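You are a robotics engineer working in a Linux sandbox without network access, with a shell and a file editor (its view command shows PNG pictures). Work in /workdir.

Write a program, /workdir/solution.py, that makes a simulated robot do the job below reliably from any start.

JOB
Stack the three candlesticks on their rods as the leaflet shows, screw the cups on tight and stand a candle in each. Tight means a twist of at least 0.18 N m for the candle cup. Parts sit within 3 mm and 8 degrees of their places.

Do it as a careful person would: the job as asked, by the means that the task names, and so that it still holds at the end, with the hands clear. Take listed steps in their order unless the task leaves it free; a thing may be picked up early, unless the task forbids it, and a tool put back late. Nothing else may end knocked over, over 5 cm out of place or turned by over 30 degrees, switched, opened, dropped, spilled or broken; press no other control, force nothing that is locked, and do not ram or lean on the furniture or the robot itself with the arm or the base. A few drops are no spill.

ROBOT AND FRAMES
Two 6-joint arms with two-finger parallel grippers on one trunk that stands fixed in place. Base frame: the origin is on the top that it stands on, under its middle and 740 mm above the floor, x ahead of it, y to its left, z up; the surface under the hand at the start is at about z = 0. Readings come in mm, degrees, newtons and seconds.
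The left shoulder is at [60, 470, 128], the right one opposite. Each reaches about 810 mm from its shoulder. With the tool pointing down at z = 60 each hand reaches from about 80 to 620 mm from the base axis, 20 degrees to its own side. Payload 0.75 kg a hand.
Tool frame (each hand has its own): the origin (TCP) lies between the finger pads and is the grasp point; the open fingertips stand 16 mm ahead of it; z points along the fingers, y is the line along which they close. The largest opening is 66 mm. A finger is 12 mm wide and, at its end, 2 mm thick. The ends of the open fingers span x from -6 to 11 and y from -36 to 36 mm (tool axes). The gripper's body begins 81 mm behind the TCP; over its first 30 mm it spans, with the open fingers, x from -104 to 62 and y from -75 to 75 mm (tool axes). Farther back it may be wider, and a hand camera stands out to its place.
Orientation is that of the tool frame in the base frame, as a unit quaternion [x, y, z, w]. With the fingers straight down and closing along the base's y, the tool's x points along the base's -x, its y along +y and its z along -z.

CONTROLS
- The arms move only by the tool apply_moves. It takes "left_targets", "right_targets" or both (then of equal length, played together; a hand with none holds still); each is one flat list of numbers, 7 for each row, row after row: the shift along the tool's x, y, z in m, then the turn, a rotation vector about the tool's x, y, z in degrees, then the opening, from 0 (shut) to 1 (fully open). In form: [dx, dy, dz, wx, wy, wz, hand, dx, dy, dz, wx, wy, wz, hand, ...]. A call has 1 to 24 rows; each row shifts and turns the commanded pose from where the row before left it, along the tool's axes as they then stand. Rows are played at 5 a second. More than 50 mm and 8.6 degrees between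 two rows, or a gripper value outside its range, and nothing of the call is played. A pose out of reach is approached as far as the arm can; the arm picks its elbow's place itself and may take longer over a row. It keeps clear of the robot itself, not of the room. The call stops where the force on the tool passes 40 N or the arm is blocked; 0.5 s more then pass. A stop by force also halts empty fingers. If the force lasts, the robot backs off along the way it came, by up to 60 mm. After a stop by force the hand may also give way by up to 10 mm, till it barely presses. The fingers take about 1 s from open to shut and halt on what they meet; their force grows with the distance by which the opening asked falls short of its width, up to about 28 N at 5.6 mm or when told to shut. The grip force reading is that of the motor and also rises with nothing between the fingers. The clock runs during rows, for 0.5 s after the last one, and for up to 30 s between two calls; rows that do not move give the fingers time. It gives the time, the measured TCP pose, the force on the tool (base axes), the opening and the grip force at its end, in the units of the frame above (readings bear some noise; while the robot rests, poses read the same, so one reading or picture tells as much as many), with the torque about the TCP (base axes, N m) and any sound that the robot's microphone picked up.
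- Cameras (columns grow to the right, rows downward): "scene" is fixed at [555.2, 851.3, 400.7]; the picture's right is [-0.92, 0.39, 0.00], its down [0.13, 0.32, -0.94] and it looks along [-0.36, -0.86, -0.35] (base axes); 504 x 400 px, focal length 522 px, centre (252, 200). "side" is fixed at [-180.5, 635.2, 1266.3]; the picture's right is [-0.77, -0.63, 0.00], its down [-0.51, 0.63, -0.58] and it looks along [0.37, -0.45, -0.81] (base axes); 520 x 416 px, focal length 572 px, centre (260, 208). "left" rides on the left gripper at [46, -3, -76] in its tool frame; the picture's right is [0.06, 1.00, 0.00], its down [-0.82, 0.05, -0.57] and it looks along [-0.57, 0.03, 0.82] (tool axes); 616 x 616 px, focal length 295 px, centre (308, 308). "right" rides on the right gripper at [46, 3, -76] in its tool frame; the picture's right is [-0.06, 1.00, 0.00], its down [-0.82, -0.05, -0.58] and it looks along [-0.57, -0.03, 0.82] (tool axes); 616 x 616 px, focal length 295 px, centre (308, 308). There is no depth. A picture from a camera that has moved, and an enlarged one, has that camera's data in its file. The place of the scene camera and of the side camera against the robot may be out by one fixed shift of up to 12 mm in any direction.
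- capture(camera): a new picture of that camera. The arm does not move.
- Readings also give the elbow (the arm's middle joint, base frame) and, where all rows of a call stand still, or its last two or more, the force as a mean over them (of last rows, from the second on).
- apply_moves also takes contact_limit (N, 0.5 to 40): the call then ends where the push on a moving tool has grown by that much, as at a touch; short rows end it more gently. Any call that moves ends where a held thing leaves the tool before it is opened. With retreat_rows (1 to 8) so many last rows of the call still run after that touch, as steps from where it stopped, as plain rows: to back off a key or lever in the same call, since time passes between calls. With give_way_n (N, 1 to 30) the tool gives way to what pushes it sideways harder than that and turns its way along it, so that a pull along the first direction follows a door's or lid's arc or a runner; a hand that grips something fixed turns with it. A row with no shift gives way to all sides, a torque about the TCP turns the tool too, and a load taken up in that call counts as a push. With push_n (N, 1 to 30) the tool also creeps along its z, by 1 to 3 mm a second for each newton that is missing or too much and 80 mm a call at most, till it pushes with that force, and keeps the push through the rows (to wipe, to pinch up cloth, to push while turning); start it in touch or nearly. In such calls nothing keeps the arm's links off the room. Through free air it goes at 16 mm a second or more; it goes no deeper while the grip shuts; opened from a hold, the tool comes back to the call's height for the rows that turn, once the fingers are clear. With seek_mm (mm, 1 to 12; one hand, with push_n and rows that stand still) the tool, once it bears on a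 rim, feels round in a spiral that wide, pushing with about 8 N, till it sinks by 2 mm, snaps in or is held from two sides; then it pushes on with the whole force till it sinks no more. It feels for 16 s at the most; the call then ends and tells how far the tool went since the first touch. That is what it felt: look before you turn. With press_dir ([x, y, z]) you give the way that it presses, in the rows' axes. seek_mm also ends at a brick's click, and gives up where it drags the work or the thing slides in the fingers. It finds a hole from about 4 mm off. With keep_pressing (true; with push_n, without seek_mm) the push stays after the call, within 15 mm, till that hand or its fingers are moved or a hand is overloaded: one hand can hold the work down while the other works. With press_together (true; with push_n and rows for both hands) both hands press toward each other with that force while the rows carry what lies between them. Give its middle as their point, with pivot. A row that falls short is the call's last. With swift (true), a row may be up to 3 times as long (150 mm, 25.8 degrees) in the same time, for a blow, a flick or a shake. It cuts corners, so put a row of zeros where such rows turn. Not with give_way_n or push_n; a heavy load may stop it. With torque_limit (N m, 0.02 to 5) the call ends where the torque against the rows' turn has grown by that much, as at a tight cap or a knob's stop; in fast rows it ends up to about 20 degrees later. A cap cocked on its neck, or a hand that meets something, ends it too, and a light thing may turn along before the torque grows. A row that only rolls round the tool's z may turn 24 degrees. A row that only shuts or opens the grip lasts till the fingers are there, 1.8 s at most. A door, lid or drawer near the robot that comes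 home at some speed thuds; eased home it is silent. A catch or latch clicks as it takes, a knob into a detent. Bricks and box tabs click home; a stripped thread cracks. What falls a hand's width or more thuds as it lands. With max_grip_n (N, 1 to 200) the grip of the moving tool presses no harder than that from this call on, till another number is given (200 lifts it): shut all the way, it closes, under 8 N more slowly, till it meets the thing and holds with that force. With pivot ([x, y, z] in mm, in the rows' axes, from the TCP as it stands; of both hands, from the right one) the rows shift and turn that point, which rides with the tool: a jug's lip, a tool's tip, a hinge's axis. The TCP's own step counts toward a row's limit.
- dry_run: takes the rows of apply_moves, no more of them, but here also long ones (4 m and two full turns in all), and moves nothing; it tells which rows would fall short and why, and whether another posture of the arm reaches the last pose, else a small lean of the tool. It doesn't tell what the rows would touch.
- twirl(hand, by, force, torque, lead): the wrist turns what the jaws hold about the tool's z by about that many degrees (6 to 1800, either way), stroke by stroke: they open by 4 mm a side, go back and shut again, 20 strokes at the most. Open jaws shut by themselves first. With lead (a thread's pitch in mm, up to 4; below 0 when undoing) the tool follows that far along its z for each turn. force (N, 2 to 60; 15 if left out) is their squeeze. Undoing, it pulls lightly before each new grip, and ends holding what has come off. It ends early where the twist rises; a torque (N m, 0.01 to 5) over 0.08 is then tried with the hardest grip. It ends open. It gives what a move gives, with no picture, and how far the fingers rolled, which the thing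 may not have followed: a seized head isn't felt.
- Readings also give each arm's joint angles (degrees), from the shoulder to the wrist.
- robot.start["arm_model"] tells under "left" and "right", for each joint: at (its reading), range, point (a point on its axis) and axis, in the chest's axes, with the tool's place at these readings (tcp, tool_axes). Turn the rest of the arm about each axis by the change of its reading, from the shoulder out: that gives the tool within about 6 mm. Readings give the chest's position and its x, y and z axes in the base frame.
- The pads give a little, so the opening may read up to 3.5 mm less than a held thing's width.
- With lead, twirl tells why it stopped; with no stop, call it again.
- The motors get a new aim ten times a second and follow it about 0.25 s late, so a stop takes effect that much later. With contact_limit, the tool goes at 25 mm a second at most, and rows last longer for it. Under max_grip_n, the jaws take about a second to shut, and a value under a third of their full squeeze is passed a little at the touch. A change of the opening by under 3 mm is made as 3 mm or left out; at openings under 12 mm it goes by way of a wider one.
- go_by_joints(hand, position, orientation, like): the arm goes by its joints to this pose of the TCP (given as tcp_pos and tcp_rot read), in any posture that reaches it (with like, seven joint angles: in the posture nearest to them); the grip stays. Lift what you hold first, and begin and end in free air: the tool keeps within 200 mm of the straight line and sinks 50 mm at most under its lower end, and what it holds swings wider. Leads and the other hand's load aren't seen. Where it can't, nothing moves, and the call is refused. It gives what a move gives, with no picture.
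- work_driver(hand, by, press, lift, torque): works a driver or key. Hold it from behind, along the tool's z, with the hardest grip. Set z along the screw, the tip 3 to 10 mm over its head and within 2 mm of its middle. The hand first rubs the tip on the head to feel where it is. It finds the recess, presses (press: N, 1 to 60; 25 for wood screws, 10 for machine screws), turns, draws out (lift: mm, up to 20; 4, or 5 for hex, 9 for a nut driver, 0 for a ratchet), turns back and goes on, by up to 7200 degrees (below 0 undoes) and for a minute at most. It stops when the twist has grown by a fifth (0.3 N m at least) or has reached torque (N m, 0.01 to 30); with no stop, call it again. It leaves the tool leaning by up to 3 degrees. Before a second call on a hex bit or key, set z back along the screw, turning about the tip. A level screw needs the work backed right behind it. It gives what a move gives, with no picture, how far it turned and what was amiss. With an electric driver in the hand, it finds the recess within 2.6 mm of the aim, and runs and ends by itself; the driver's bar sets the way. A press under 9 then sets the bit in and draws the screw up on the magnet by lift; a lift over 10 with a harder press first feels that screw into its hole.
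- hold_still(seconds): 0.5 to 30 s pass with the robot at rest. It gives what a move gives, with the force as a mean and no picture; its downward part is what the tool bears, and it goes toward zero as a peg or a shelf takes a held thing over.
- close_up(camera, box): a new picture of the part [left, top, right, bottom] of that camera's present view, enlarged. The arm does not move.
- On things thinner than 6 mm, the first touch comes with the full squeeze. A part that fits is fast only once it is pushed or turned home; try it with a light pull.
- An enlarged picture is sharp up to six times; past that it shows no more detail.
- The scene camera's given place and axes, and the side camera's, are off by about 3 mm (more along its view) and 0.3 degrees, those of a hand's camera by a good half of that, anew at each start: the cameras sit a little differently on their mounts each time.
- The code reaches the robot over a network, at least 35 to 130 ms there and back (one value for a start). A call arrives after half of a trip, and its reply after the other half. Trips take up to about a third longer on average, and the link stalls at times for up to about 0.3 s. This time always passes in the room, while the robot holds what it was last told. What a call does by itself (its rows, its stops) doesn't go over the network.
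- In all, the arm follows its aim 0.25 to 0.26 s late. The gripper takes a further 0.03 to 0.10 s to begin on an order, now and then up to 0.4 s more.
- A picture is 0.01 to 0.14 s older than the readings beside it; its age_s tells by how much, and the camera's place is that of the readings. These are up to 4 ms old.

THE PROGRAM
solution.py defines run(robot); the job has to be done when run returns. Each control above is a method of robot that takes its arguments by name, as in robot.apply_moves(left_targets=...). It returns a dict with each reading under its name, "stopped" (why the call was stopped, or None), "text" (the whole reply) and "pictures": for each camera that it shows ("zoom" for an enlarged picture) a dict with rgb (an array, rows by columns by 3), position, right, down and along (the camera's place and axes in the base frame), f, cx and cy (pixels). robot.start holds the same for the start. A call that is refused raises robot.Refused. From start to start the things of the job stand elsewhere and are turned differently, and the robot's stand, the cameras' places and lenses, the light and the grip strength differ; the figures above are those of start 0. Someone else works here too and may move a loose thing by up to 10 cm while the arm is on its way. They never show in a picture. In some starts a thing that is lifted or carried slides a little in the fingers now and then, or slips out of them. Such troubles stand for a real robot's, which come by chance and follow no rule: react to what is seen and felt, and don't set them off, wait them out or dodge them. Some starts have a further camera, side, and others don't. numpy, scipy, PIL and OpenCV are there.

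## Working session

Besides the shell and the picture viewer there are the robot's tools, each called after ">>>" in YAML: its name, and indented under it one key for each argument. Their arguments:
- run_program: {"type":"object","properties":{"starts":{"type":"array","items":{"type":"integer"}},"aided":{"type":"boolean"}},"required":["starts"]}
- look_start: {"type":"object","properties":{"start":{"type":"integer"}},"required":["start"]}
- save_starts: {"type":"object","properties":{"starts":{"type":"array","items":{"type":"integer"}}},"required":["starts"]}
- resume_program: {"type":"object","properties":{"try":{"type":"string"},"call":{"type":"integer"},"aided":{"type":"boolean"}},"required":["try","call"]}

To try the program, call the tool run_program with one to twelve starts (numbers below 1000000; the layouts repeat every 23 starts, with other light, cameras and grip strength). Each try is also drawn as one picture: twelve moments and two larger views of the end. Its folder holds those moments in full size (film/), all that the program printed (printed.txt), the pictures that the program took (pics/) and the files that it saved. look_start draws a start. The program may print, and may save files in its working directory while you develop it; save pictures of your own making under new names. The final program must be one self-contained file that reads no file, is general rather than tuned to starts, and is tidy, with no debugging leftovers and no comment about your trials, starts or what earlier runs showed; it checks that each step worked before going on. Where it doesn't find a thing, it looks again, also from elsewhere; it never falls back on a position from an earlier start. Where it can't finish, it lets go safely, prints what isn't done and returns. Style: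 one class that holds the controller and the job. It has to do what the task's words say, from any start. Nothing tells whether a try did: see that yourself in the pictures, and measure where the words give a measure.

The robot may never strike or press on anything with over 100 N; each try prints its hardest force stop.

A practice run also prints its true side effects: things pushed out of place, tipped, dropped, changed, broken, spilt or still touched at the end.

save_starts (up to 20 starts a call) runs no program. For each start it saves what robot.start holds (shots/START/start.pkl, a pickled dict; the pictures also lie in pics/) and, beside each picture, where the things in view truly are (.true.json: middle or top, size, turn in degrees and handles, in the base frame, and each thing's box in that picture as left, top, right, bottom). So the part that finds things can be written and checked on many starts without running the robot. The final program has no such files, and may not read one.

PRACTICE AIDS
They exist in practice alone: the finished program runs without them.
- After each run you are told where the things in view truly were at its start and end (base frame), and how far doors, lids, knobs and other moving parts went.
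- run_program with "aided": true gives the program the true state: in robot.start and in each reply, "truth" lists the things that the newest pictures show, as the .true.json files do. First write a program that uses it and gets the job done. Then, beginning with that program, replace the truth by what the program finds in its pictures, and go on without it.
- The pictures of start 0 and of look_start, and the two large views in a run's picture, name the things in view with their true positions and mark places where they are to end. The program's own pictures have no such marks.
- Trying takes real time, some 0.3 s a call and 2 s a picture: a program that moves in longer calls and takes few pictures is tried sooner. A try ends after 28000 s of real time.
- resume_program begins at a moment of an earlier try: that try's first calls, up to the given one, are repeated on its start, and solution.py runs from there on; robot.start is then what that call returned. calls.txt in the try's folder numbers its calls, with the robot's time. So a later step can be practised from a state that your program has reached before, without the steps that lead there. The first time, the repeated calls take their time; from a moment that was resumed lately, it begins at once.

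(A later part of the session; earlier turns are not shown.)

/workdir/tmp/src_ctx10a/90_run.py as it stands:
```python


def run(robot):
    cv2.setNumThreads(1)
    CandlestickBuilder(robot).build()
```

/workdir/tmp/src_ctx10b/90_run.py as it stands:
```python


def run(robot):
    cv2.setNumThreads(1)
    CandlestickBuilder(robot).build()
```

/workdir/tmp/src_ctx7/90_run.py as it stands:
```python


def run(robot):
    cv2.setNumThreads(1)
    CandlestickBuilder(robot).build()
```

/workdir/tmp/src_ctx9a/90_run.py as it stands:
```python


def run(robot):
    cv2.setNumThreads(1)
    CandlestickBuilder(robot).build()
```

```bash
cd /workdir; cat tools/build.py; wc -l src/*
```

```text
import glob,sys
parts=sorted(glob.glob('/workdir/src/[0-8]*.py'))
src=''.join(open(p).read() for p in parts)
open('/workdir/tmp/core.py','w').write(src)
if len(sys.argv)>1:
    tail=open('/workdir/src/90_run.py').read() if sys.argv[1]=='final' else '\n\n'+open('/workdir/exp/dev.py').read()+open(sys.argv[1]).read()
    open('/workdir/solution.py','w').write(src+tail)
    compile(src+tail,'solution.py','exec')
print(len(src.splitlines()),'lines')
   279 src/10_head.py
    62 src/20_model.py
   119 src/25_motion.py
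   327 src/30_vision.py
   132 src/40_survey.py
   132 src/45_map.py
   269 src/50_plan.py
   187 src/55_find.py
   430 src/60_handle.py
   100 src/70_job.py
     5 src/90_run.py
  2042 total
```

```bash
cd /workdir; grep -n "CUPS\|SITS\|END\|Traceback\|Error" runs/050_start250/log.txt; cat runs/050_start250/printed.txt | tail; python3 tools/build.py final; python3 tmp/lint.py; cp solution.py tmp/final_ctx11a.py; df -h /workdir | tail -1; free -m; cat solution.py | sed -n 1,480p
```

```text
29:1230 CUPS [6, 7, 6]
33:1235 SITS True [310.7  74.6 130. ]
43:1250 SITS none False [300.3 -34.9 185. ]
91:1403 END [6, 8, 6]
92:1403 END t=2153
2037 lines
155 methods
unused method __init__
no doc __init__ 11
unread attrs []
/dev/vda        252G   18G   64G  22% /
               total        used        free      shared  buff/cache   available
Mem:            3984         454        2889          13         930        3530
Swap:              0           0           0
"""Builds the candlestick set with two arms and their hand cameras.

The arms survey the table and calibrate themselves on the parts they see. Each part is then
measured from close by, picked up, measured in the fingers, put on its rod and looked at again.
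Lengths are in mm; angles are in radians inside the arm model and in degrees elsewhere.
"""
from contextlib import suppress
from functools import lru_cache, partial
from itertools import chain, dropwhile, product
from operator import itemgetter
from types import SimpleNamespace as Record

import cv2
import numpy as np
from numpy.lib.stride_tricks import sliding_window_view
from scipy.ndimage import gaussian_filter1d
from scipy.optimize import linear_sum_assignment
from scipy.spatial.distance import pdist, squareform
from scipy.spatial.transform import Rotation

UP = np.array([0.0, 0.0, 1.0])

# The arms.
SIDE = {"left": 1, "right": -1}
SHOULDER = {hand: np.array([60.0, 470.0 * side, 128.0]) for hand, side in SIDE.items()}
UPPER_ARM, FOREARM, TOOL, BEND = 305.85, 300.0, 199.7, np.radians(11.22)
WAIST = {"left": (-76, 64), "right": (-64, 76)}
LOW = {hand: np.radians([low, -95, 27, -150, 12, -166]) for hand, (low, _) in WAIST.items()}
HIGH = {hand: np.radians([high, 66, 170, 150, 122, 166]) for hand, (_, high) in WAIST.items()}
SLACK = np.radians([0.8, 3, 10, 3, 3, 3])  # How far a move may pass the limits that plans keep to.
FULL_GAP, PAD_X, PALM = 66.0, 2.0, 81.0
GIVE = 5.7e-6  # How far the shoulder and the elbow give under a load of 1 N mm.
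FINGER_CORNER = np.array([8.7, 0.0, 14.5])

# The hand as balls (x, y, z, radius) in tool axes; a finger's y counts from its pad.
FINGER = np.array([(-2.7, 1.5, 14, 1.5), (7.2, 1.5, 14, 1.5), (-4, 4, 0, 4), (8, 4, 0, 4),
                   (-10, 7, -20, 7), (12, 7, -20, 7), (-18, 11, -42, 11), (0, 11, -42, 11),
                   (18, 11, -42, 11), (-15, 12, -65, 12), (15, 12, -65, 12)])
BODY = np.array([(x, y, -95, 14) for x in (-12, 12) for y in (-62, -38, -13, 13, 38, 62)]
                + [(x, y, -101, 14) for x in (-45, -73, -102) for y in (-10, 10)]
                + [(x, y, z, 11) for x, z in ((55, -74), (63, -88)) for y in (-14, 14)]
                + [(-92, 0, -125, 24), (-50, 0, -125, 24), (42, 0, -108, 22), (0, 0, -130, 42),
                   (0, 0, -165, 42), (0, 0, -200, 44)])
# The forearm as balls (share of the way from the wrist to the elbow, radius).
FOREARM_BALLS = np.array([(0.15, 36), (0.3, 36), (0.5, 36), (0.7, 36), (0.95, 40), (1.15, 45)])
BERTH = 7.0
TOUCH = 25.0  # The upward force in N that is more than the joints' friction can feign.

# Places to look from, as x, y, z, heading and lean of the left hand; the right one mirrors them.
PARKING = (260, 470, 290, 0, 0)
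LOOKOUTS = [(180, 270, 300, 0, 0), (290, 250, 300, 0, 8), (400, 230, 300, 0, 14),
            (400, 400, 280, 10, 10), (260, 420, 260, -10, 0), (300, 300, 270, -90, 5),
            (300, 120, 270, -70, 15), (250, 100, 270, -10, 0), (380, 120, 270, -30, 10),
            (360, 200, 260, 100, 5), (330, 220, 270, -150, 0), (330, 470, 260, 60, 0)]

# The set. The leaflet's steps name a kind of part and the rods that get one (1 is the middle).
STEPS = [("foot", (0, 1, 2)), ("spool", (1,)), ("large bead", (0, 1, 2)), ("disc", (0, 1, 2)),
         ("small bead", (1,)), ("plate", (0, 1, 2)), ("cup", (0, 1, 2)), ("candle", (0, 1, 2))]
COUNT = {kind: len(rods) for kind, rods in STEPS}
MAT_TOP, PLANK_TOP, RACK_TOP, LEAFLET_TOP = 9.0, 41.0, 41.0, 270.0
WALL_GAP = 190.0
MAT_SIZE, PLANK_SIZE, RACK_SIZE, LEAFLET_WIDTH = (900, 350), (300, 90), (175, 40), 420
LEAFLET_SLOPE = np.tan(np.radians(30))
ROD_SPACING, ROD_TIPS = 100.0, (130.0, 185.0, 130.0)
CUP_DEPTH, THREAD_LEAD_IN = 16.0, 7.0
# Twists in N m: the one that shows that a cup has met its plate, and those to tighten it with.
SNUG, TIGHT = 0.08, (0.26, 0.26, 0.23, 0.2, 0.18)
PRESS = 7  # The newtons with which the hand keeps the plank down while it turns a cup.


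def bored(outside):
    """The section (radius, height about the middle) of a turned part with a chamfered bore."""
    top = outside[-1][1]
    return np.array([(4.5, 1), (5.5, 0), *outside, (5.5, top), (4.5, top - 1)]) - [0, top / 2]


def arc(radius, flat, rise, base, start):
    """A rounded flank that ends in a flat of the given radius."""
    angles = np.linspace(start, 1, 7 - 6 * start) * np.arccos(flat / radius)
    return list(zip(radius * np.cos(angles), base + rise * np.sin(angles) / np.sin(angles[-1])))


SECTION = {
    "foot": bored([(27, 0), (27, 8.4), (25, 10.5), *arc(22, 12, 13.5, 10.5, 0)]),
    "spool": bored([(19, 0), (20, 1), (20, 8), (11, 8), (11, 26), (20, 26), (20, 33), (19, 34)]),
    "large bead": bored(arc(19, 10.15, 16, 16, -1)),
    "disc": bored([(20, 0), (22, 2), (22, 10), (20, 12)]),
    "small bead": bored(arc(14, 9.3, 10.5, 10.5, -1)),
    "plate": bored([(26, 0), (27, 1), (27, 9), (26, 10)]),
    "cup": np.array([(0, -9), (3.5, -9), (3.5, -15.5), (5, -17), (12, -17), (16.1, -13), (16.1, 15),
                     (17, 15), (17, 17), (12.4, 17), (11.4, 16), (11.4, 1), (0, 1)]),
    "candle": np.array([(0, -40), (11, -40), (11, 29.6), (3, 40), (0, 40)]),
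    "rod": np.array([(0, -30), (4.02, -30), (4.02, -14), (4, -14), (4, -2.7), (2.94, 0), (0, 0)]),
    "ball": np.array([(18.5 * np.sin(t), -18.5 * np.cos(t)) for t in np.linspace(0, np.pi, 17)]),
}
RADIUS = {kind: section[:, 0].max() for kind, section in SECTION.items()}
HALF = {kind: section[:, 1].max() for kind, section in SECTION.items()}
BEADS = ("large bead", "small bead")
REVERSIBLE = ("spool", "disc", "plate", *BEADS)

# Where the pads touch a part: along its axis from its middle, and along the fingers from the TCP.
GRIP = {"foot": (-6.8, 13.5), "spool": (12, 9), "large bead": (0, 6), "disc": (0.5, 12.5),
        "small bead": (0, 9), "plate": (0.5, 13.5), "cup": (7.5, 6), "candle": (19, 11),
        "rod": (-55, 8)}
# The angles between the fingers and a part's axis with which it may be held.
TILTS = (0, 10, 20, 30, 40, 50, 60, 75, 90, 115, 135, -15, -40, -50, -75, -90, -115, -135)
HOVER = 50.0

# Colours against the mat: range of brightness, then middle and spread of warmth and of redness.
COLOUR = {
    "foot": (-0.2, 1.0, -0.31, 0.07, -0.01, 0.03),
    "spool": (-0.9, 0.8, -0.38, 0.16, -0.165, 0.06),
    "large bead": (-0.6, 0.8, 0.05, 0.15, -0.035, 0.04),
    "disc": (-1.6, -0.15, -0.42, 0.10, 0.01, 0.06),
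    "small bead": (-1.5, 0.2, 0.42, 0.25, 0.36, 0.14),
    "plate": (-0.4, 1.0, -0.42, 0.07, 0.0, 0.03),
    "cup": (-2.4, -0.3, -0.38, 0.13, 0.01, 0.08),
    "candle": (-0.3, 1.0, -0.22, 0.09, -0.03, 0.03),
}

# The plan view of the table: its corner, the size of a cell and the number of cells.
PLAN_CORNER, PLAN_CELL, PLAN_SHAPE = np.array([20.0, -720.0]), 2.5, (576, 296)
MARGIN = 80


def unit(v):
    v = np.asarray(v, float)
    return v / np.maximum(np.linalg.norm(v, axis=-1, keepdims=True), 1e-9)


def cross(a, b):
    return a[..., [1, 2, 0]] * b[..., [2, 0, 1]] - a[..., [2, 0, 1]] * b[..., [1, 2, 0]]


def turn(axis, angle):
    """Rotation matrices about axis 0, 1 or 2 for an array of angles in radians."""
    angle = np.asarray(angle, float)
    i, j = (axis + 1) % 3, (axis + 2) % 3
    out = np.zeros(angle.shape + (3, 3))
    out[..., axis, axis] = 1
    out[..., i, i] = out[..., j, j] = np.cos(angle)
    out[..., j, i] = np.sin(angle)
    out[..., i, j] = -out[..., j, i]
    return out


def frame(axis, toward=(1, 0.01, 0.02)):
    """Axes with z along `axis` and x as near to `toward` as may be."""
    z = unit(axis)
    y = unit(cross(z, np.asarray(toward, float) + 1e-6))
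    return np.array([cross(y, z), y, z]).T


def angle_between(a, b):
    return np.degrees(np.arccos(np.clip(unit(a) @ unit(b), -1, 1)))


def swing(a, b):
    """The least rotation that takes direction a to direction b."""
    return Rotation.from_rotvec(unit(cross(a, b)) * np.radians(angle_between(a, b))).as_matrix()


def cone(axis, width, step):
    """Directions about `step` degrees apart, up to `width` degrees from the axis."""
    count = int(4 * np.pi / np.radians(step) ** 2)
    z = 1 - (2 * np.arange(count) + 1) / count
    z = z[z > np.cos(np.radians(width))]
    around, r = np.arange(len(z)) * 2.39996, np.sqrt(1 - z * z)
    return np.vstack([unit(axis), np.c_[r * np.cos(around), r * np.sin(around), z] @ frame(axis).T])


def ring(count, span=360):
    """Level directions, evenly spaced."""
    return turn(2, np.radians(np.arange(count) * span / count))[:, :, 0]


def facing_down(heading, lean=0.0):
    """The tool pointing down, its camera behind it and its fingers leaning ahead."""
    return turn(2, np.radians(heading)) @ turn(1, np.pi - np.radians(lean))


def prism(centre, top, radius=0.0, size=(0, 0), yaw=0.0, slope=0.0):
    """An obstacle that stands on the table: a rounded box, which may lean along its second side."""
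    return np.array([centre[0], centre[1], top, radius, size[0] / 2, size[1] / 2, yaw, slope])


# About where the robot lets no hand go, round each arm's base.
KEEP_OUT = {hand: prism(SHOULDER[hand] + [42, 0, 0], 78, 60, (0, 57)) for hand in SIDE}


def distances(points, prisms):
    """From each of the points to each of the prisms; below zero inside."""
    x, y, top, radius, half_length, half_width, yaw, slope = np.float32(prisms).reshape(-1, 8).T
    px, py, pz = np.moveaxis(np.float32(points)[..., None], -2, 0)
    u = abs((px - x) * np.cos(yaw) + (py - y) * np.sin(yaw)) - half_length
    v = abs((py - y) * np.cos(yaw) - (px - x) * np.sin(yaw) - slope * pz) - half_width

    def corner(a, b):
        return np.hypot(np.maximum(a, 0), np.maximum(b, 0)) + np.minimum(np.maximum(a, b), 0)

    return corner(corner(u, v) - radius, pz - top)


def within(section, r, z):
    """Which of the points (r, z) lie inside the section."""
    a, b = section, np.roll(section, -1, 0)
    z = z[..., None]
    slope = (b[:, 0] - a[:, 0]) / np.where(b[:, 1] == a[:, 1], 1, b[:, 1] - a[:, 1])
    crossed = ((a[:, 1] > z) != (b[:, 1] > z)) & (a[:, 0] + (z - a[:, 1]) * slope > r[..., None])
    return crossed.sum(-1) % 2 == 1


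@lru_cache(None)
def contour(kind, polar, distance):
    """A turned part's visible creases and silhouette in its own axes: points, tangents and
    the length of picture line that they stand for, summed up."""
    section = SECTION[kind]
    eye = distance * np.array([max(np.sin(np.radians(polar)), 1e-5), 0, np.cos(np.radians(polar))])
    edge = np.roll(section, -1, 0) - section
    along = unit(edge)
    normal = along[:, ::-1] * [1, -1]
    gap, rows = 0.5 if kind == "rod" else 1.0, []
    for i, (r, z) in enumerate(section):
        if r < 0.3:
            continue
        count = int(r * 2 * np.pi / gap)
        around = (np.arange(count) + 0.5) * 2 * np.pi / count
        before, after = (n[0] * (eye[0] * np.cos(around) - r) + n[1] * (eye[2] - z) > 0
                         for n in (normal[i - 1], normal[i]))
        crease = along[i - 1] @ along[i] < (0.72 if kind in BEADS else 0.93)
        shown = before | after if crease else before != after
        rows += [(r, z, angle, 0, 0, 1) for angle in around[shown]]
        if normal[i, 0] < 0.05:
            continue
        count = max(1, round(np.linalg.norm(edge[i]) / gap))
        r, z = (section[i] + edge[i] * (np.arange(count)[:, None] + 0.5) / count).T
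        cosine = (r - normal[i, 1] * (eye[2] - z) / normal[i, 0]) / eye[0]
        rows += [(r[k], z[k], side * np.arccos(cosine[k]), *along[i], 0)
                 for side in (1, -1) for k in np.nonzero(abs(cosine) < 0.95)[0]]
    r, z, angle, outward, upward, round_ = np.array(rows).T
    c, s = np.cos(angle), np.sin(angle)
    points = np.c_[r * c, r * s, z]
    tangents = np.c_[outward * c - round_ * s, outward * s + round_ * c, upward]
    rays = unit(eye - points)
    sight = points[:, None] + rays[:, None] * np.geomspace(1, 64, 24)[:, None]
    hidden = within(section, np.hypot(sight[..., 0], sight[..., 1]), sight[..., 2]).sum(1) > 1
    shown = ~hidden & ((z > -29.9) | (kind != "rod"))
    apart = squareform(pdist(rays[shown] * distance, "sqeuclidean")) / gap**2
    return points[shown], tangents[shown], np.cumsum(1.4 / np.exp(-apart / 0.6).sum(1))


class CandlestickBuilder:
    """The controller of both arms and the job that they do."""

    def __init__(self, robot):
        self.robot = robot
        self.state = robot.start
        self.random = np.random.default_rng(0)
        self.arms = {hand: self.new_arm(hand) for hand in SIDE}
        self.parts, self.rods, self.groups = [], [], []
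        self.rods_known, self.lost, self.chosen, self.shunned = False, [], [], []
        # Until the survey is done, all the table in reach counts as an obstacle as high as a rod.
        self.mat = self.plank = prism((350, 0), 0.0)
        self.fixtures = [prism((350, 0), max(ROD_TIPS), size=(600, 1200))]
        columns, rows = np.meshgrid(np.arange(PLAN_SHAPE[1]), np.arange(PLAN_SHAPE[0]))
        self.cells = np.dstack([columns, rows]) * PLAN_CELL + PLAN_CORNER

    def new_arm(self, hand):
        """All that is kept about an arm: its camera, its calibration, its command and its load."""
        picture = self.state["pictures"][hand]
        position, rotation = self.read_pose(hand)
        axes = np.array([picture["right"], picture["down"], picture["along"]])
        left, _, right = np.linalg.svd(axes @ rotation)
        return Record(
            eye=(picture["position"] - position) @ rotation, gaze=left @ right,
            eye_shift=np.zeros(3), errors=np.zeros((4, 6)), mat_colour=np.zeros(3),
            fingers=np.zeros(picture["rgb"].shape[:2], bool), lens=picture,
            aim=None, command=None, trim=np.zeros(3), heading=np.ones(6), farthest=np.zeros(6),
            gap=FULL_GAP, load=None, parked=False)

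    # ---- The arm model -------------------------------------------------------------------

    @staticmethod
    def links(hand, q):
        """Elbow, wrist, TCP and tool axes of a flawless arm at joint angles q."""
        waist = turn(2, q[..., 0])
        elbow = SHOULDER[hand] + (waist @ turn(1, q[..., 1] + BEND))[..., 2] * UPPER_ARM
        forearm = waist @ turn(1, q[..., 1] + q[..., 2] - np.pi / 2)
        wrist = elbow + forearm[..., 0] * FOREARM
        tool = forearm @ turn(0, q[..., 3]) @ turn(1, q[..., 4]) @ turn(0, q[..., 5])
        tool = tool @ turn(1, np.pi / 2)
        return elbow, wrist, wrist + tool[..., 2] * TOOL, tool

    @staticmethod
    def angles(hand, position, rotation):
        """Joint angles of a flawless arm; out of reach, its elbow comes out straight."""
        x, y, z = np.moveaxis(position - rotation[..., 2] * TOOL - SHOULDER[hand], -1, 0)
        span = np.sqrt(x * x + y * y + z * z)
        inner = np.clip((UPPER_ARM**2 + span**2 - FOREARM**2) / (2 * UPPER_ARM * span), -1, 1)
        knee = np.clip((UPPER_ARM**2 + FOREARM**2 - span**2) / (2 * UPPER_ARM * FOREARM), -1, 1)
        waist = np.arctan2(y, x)
        shoulder = np.arctan2(np.hypot(x, y), z) - np.arccos(inner) - BEND
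        elbow = BEND + np.pi - np.arccos(knee)
        forearm = turn(2, waist) @ turn(1, shoulder + elbow - np.pi / 2)
        m = np.swapaxes(forearm, -1, -2) @ rotation @ turn(1, -np.pi / 2)
        return np.stack([waist, shoulder, elbow, np.arctan2(m[..., 1, 0], -m[..., 2, 0]),
                         np.arccos(np.clip(m[..., 0, 0], -1, 1)),
                         np.arctan2(m[..., 0, 1], m[..., 0, 2])], -1)

    def pose(self, hand, q, errors=None):
        """Where the tool truly is when the joints read q."""
        errors = self.arms[hand].errors if errors is None else errors
        true = q + errors[0] + errors[1] * np.sin(q) + errors[2] * np.cos(q)
        position, rotation = self.links(hand, true)[2:]
        base = Rotation.from_rotvec(errors[3, :3]).as_matrix()
        position = (position - SHOULDER[hand]) @ base.T + SHOULDER[hand] + errors[3, 3:]
        return position, base @ rotation

    def solve(self, hand, position, rotation, slack=0.0):
        """The joint readings that put the tool at a true pose, and whether they can be had."""
        errors = self.arms[hand].errors
        base = Rotation.from_rotvec(errors[3, :3]).as_matrix()
        position = (position - SHOULDER[hand] - errors[3, 3:]) @ base + SHOULDER[hand]
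        q = true = self.angles(hand, position, base.T @ rotation)
        for _ in range(3):
            q = true - errors[0] - errors[1] * np.sin(q) - errors[2] * np.cos(q)
        low, high = LOW[hand] - slack * SLACK, HIGH[hand] + slack * SLACK
        return q, ((q > low) & (q < high)).all(-1) & (true[..., 2] > low[2] - 0.04)

    def read_pose(self, hand):
        return (np.array(self.state[hand + "_tcp_pos"]),
                Rotation.from_quat(self.state[hand + "_tcp_rot"]).as_matrix())

    def joints(self, hand):
        return self.angles(hand, *self.read_pose(hand))

    def tool(self, hand):
        return self.pose(hand, self.joints(hand))

    def finger_gap(self, hand):
        return self.state[hand + "_finger_gap"]

    # ---- Moving the soft joints ----------------------------------------------------------

    @staticmethod
    def lag(q, heading):
        """How far the joints rest from their command, by their load and the way they moved."""
        elbow = UPPER_ARM * np.sin(q[1] + BEND)
        lean = np.sin(q[1] + q[2] + q[4])
        load = (2.46 * elbow + 1.5 * FOREARM * np.sin(q[1] + q[2]) + 77 * lean) / 100
        sag = np.array([0, 0.135 + 0.1425 * load, 0.35, 0, 0.6 * lean, 0])
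        play = np.array([0.12, 0.485 + 0.0625 * load, 0.33, 0.08, 0.18, 0.2])
        return np.radians(sag - play * heading)

    def step_sizes(self, hand, path):
        """The length of each step of a joint path, as a share of the longest row."""
        position, rotation = self.links(hand, path)[2:]
        turns = Rotation.from_matrix(np.swapaxes(rotation[:-1], 1, 2) @ rotation[1:]).magnitude()
        shifts = np.linalg.norm(np.diff(position, axis=0), axis=1)
        rolls_only = abs(np.diff(path[:, :5], axis=0)).max(1) < 1e-9
        return np.maximum(shifts / 48, np.degrees(turns) / np.where(rolls_only, 23, 8.2))

    def paced(self, hand, corners, speed, ease=True):
        """A joint path through the corners, in steps of at most `speed` rows."""
        path = np.vstack([np.linspace(a, b, 8, endpoint=False)
                          for a, b in zip(corners, corners[1:])] + [corners[-1]])
        run = np.r_[0, np.cumsum(self.step_sizes(hand, path) + 1e-9)]
        count = np.arange(1, int(run[-1] / speed) + (4 if ease else 2))
        pace = np.minimum(np.minimum(count, count[::-1] * 0.75), 3) if ease else count * 0 + 1.0
        marks = np.cumsum(pace) / pace.sum() * run[-1]
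        return np.array([np.interp(marks, run, column) for column in path.T]).T

    def rows(self, hand, commands):
        """The rows that take the tool from the first of these joint angles through the others."""
        position, rotation = self.links(hand, commands)[2:]
        back = np.swapaxes(rotation[:-1], 1, 2)
        return np.c_[np.einsum("nij,nj->ni", back, np.diff(position, axis=0)) / 1000,
                     Rotation.from_matrix(back @ rotation[1:]).as_rotvec(degrees=True),
                     np.full(len(back), self.arms[hand].gap / FULL_GAP)]

    def play(self, hand, commands, **options):
        """Sends commanded joint angles as rows; gives the reason if they were cut short."""
        arm = self.arms[hand]
        commands = np.vstack([arm.command, commands])
        counts = np.ceil(self.step_sizes(hand, commands) * 1.02 + 1e-6).astype(int)
        commands = np.vstack([arm.command] + [np.linspace(a, b, count + 1)[1:] for a, b, count
                                              in zip(commands, commands[1:], counts)])
        rows = self.rows(hand, commands)
        arm.parked, arm.command = False, commands[-1]
        for first in range(0, len(rows), 24):
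            targets = {hand + "_targets": rows[first:first + 24].ravel().tolist()}
            self.state = self.robot.apply_moves(**targets, **options)
            if self.state["stopped"] or "out of reach" in self.state["text"]:
                self.take_stock(hand)
                return self.state["stopped"] or "out of reach"
        return None

    def take_stock(self, hand):
        """Goes on from the joint readings, after a move that the robot ended by itself."""
        arm = self.arms[hand]
        arm.aim = arm.farthest = self.joints(hand)
        arm.command, arm.trim = arm.aim - self.lag(arm.aim, 0), np.zeros(3)

    def relax(self, hand, push=0.0, shift=0.0):
        """Has the joints bear the arm's weight where they are, or at a shift from there.

        With a push, they also press down with about that many newtons.
        """
        arm, (position, rotation) = self.arms[hand], self.tool(hand)
        q = self.solve(hand, position + shift, rotation)[0]
        reach = np.linalg.norm((position - SHOULDER[hand])[:2])
        levers = np.array([0, reach, reach - UPPER_ARM * np.sin(q[1] + BEND), 0, 0, 0])
        arm.aim = arm.farthest = q + push * levers * GIVE
        arm.trim = np.zeros(3)
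        self.play(hand, [arm.aim - self.lag(arm.aim, 0)] * (1 + round(push)))

    def twist(self, hand, angle, speed, **options):
        """Rolls the wrist alone to an angle."""
        arm = self.arms[hand]
        arm.aim = arm.farthest = np.append(arm.aim[:5], angle)
        path = self.paced(hand, [arm.command, np.append(arm.command[:5], angle)], speed)
        return self.play(hand, path, **options)

    def drive(self, hand, corners, speed=0.8, **options):
        """Takes the joints through the corners, making up for their sag and their play."""
        arm, commands = self.arms[hand], []
        for q in self.paced(hand, [arm.aim, *corners], speed):
            ahead = (q - arm.farthest) * arm.heading
            arm.heading = np.where(ahead < -0.0007, -arm.heading, arm.heading)
            arm.farthest = np.where((ahead > 0) | (ahead < -0.0007), q, arm.farthest)
            commands.append(q - self.lag(q, arm.heading))
        arm.aim = corners[-1]
        return self.play(hand, commands + commands[-1:], **options)

    def line(self, hand, position, rotation, speed=0.4, **options):
        """Moves the tool straight to a true pose, with the trim that the last moves called for."""
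        arm = self.arms[hand]
        start, facing = self.pose(hand, arm.aim)
        shift, turned = position + arm.trim - start, Rotation.from_matrix(rotation @ facing.T)
        shares = np.linspace(0, 1, int(np.linalg.norm(shift) / 10) + 2)[1:, None]
        facings = Rotation.from_rotvec(shares * turned.as_rotvec()).as_matrix() @ facing
        corners = self.solve(hand, start + shares * shift, facings)[0]
        corners = np.clip(corners, LOW[hand] - SLACK, HIGH[hand] + SLACK)
        return self.drive(hand, list(corners), speed, **options)

    def sync(self, hand):
        """Makes the commanded pose known again, in free air."""
        arm = self.arms[hand]
        self.take_stock(hand)
        position, rotation = self.links(hand, arm.command)[2:]
        with suppress(self.robot.Refused):
            self.state = self.robot.go_by_joints(
                hand=hand, position=position.tolist(), like=self.state[hand + "_joint angles"],
                orientation=Rotation.from_matrix(rotation).as_quat().tolist())

    def set_gap(self, hand, gap, **options):
        """Opens or shuts the fingers and waits for them."""
        arm = self.arms[hand]
        arm.gap = min(gap, FULL_GAP)
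        self.play(hand, [arm.command] * 2, **options)

    # ---- Pictures ------------------------------------------------------------------------

    def view_of(self, hand, picture):
        """A picture of a hand camera, with the joint readings at which it was taken."""
        return self.register(Record(hand=hand, q=self.joints(hand), rgb=picture["rgb"],
                                    f=picture["f"], middle=np.r_[picture["cx"], picture["cy"]]))

    def capture(self, hand):
        return self.view_of(hand, self.robot.capture(camera=hand)["pictures"][hand])

    def enlarge(self, hand, centre, reach):
        """An enlarged picture of all within `reach` of a point; None if that is out of view."""
        lens = self.view_of(hand, self.arms[hand].lens)
        size = lens.rgb.shape[0]
        middle = self.project(lens, centre)
        if self.depth(lens, centre) < 40 or middle.min() < 0 or middle.max() > size:
            return None
        rim = self.project(lens, centre + reach * ring(12) @ frame(centre - lens.eye).T)
        side = int(np.clip(np.ptp(rim, axis=0).max(), size / 6 + 1, size))
```

```bash
cd /workdir; tail -8 solution.py
```

```text
        for kind, numbers in steps:
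            count = len(self.open_places(kind, numbers) if self.rods else numbers)
            print(f"Not done: {count} of {len(numbers)} in the step '{kind}'.")


def run(robot):
    cv2.setNumThreads(1)
    CandlestickBuilder(robot).build()
```

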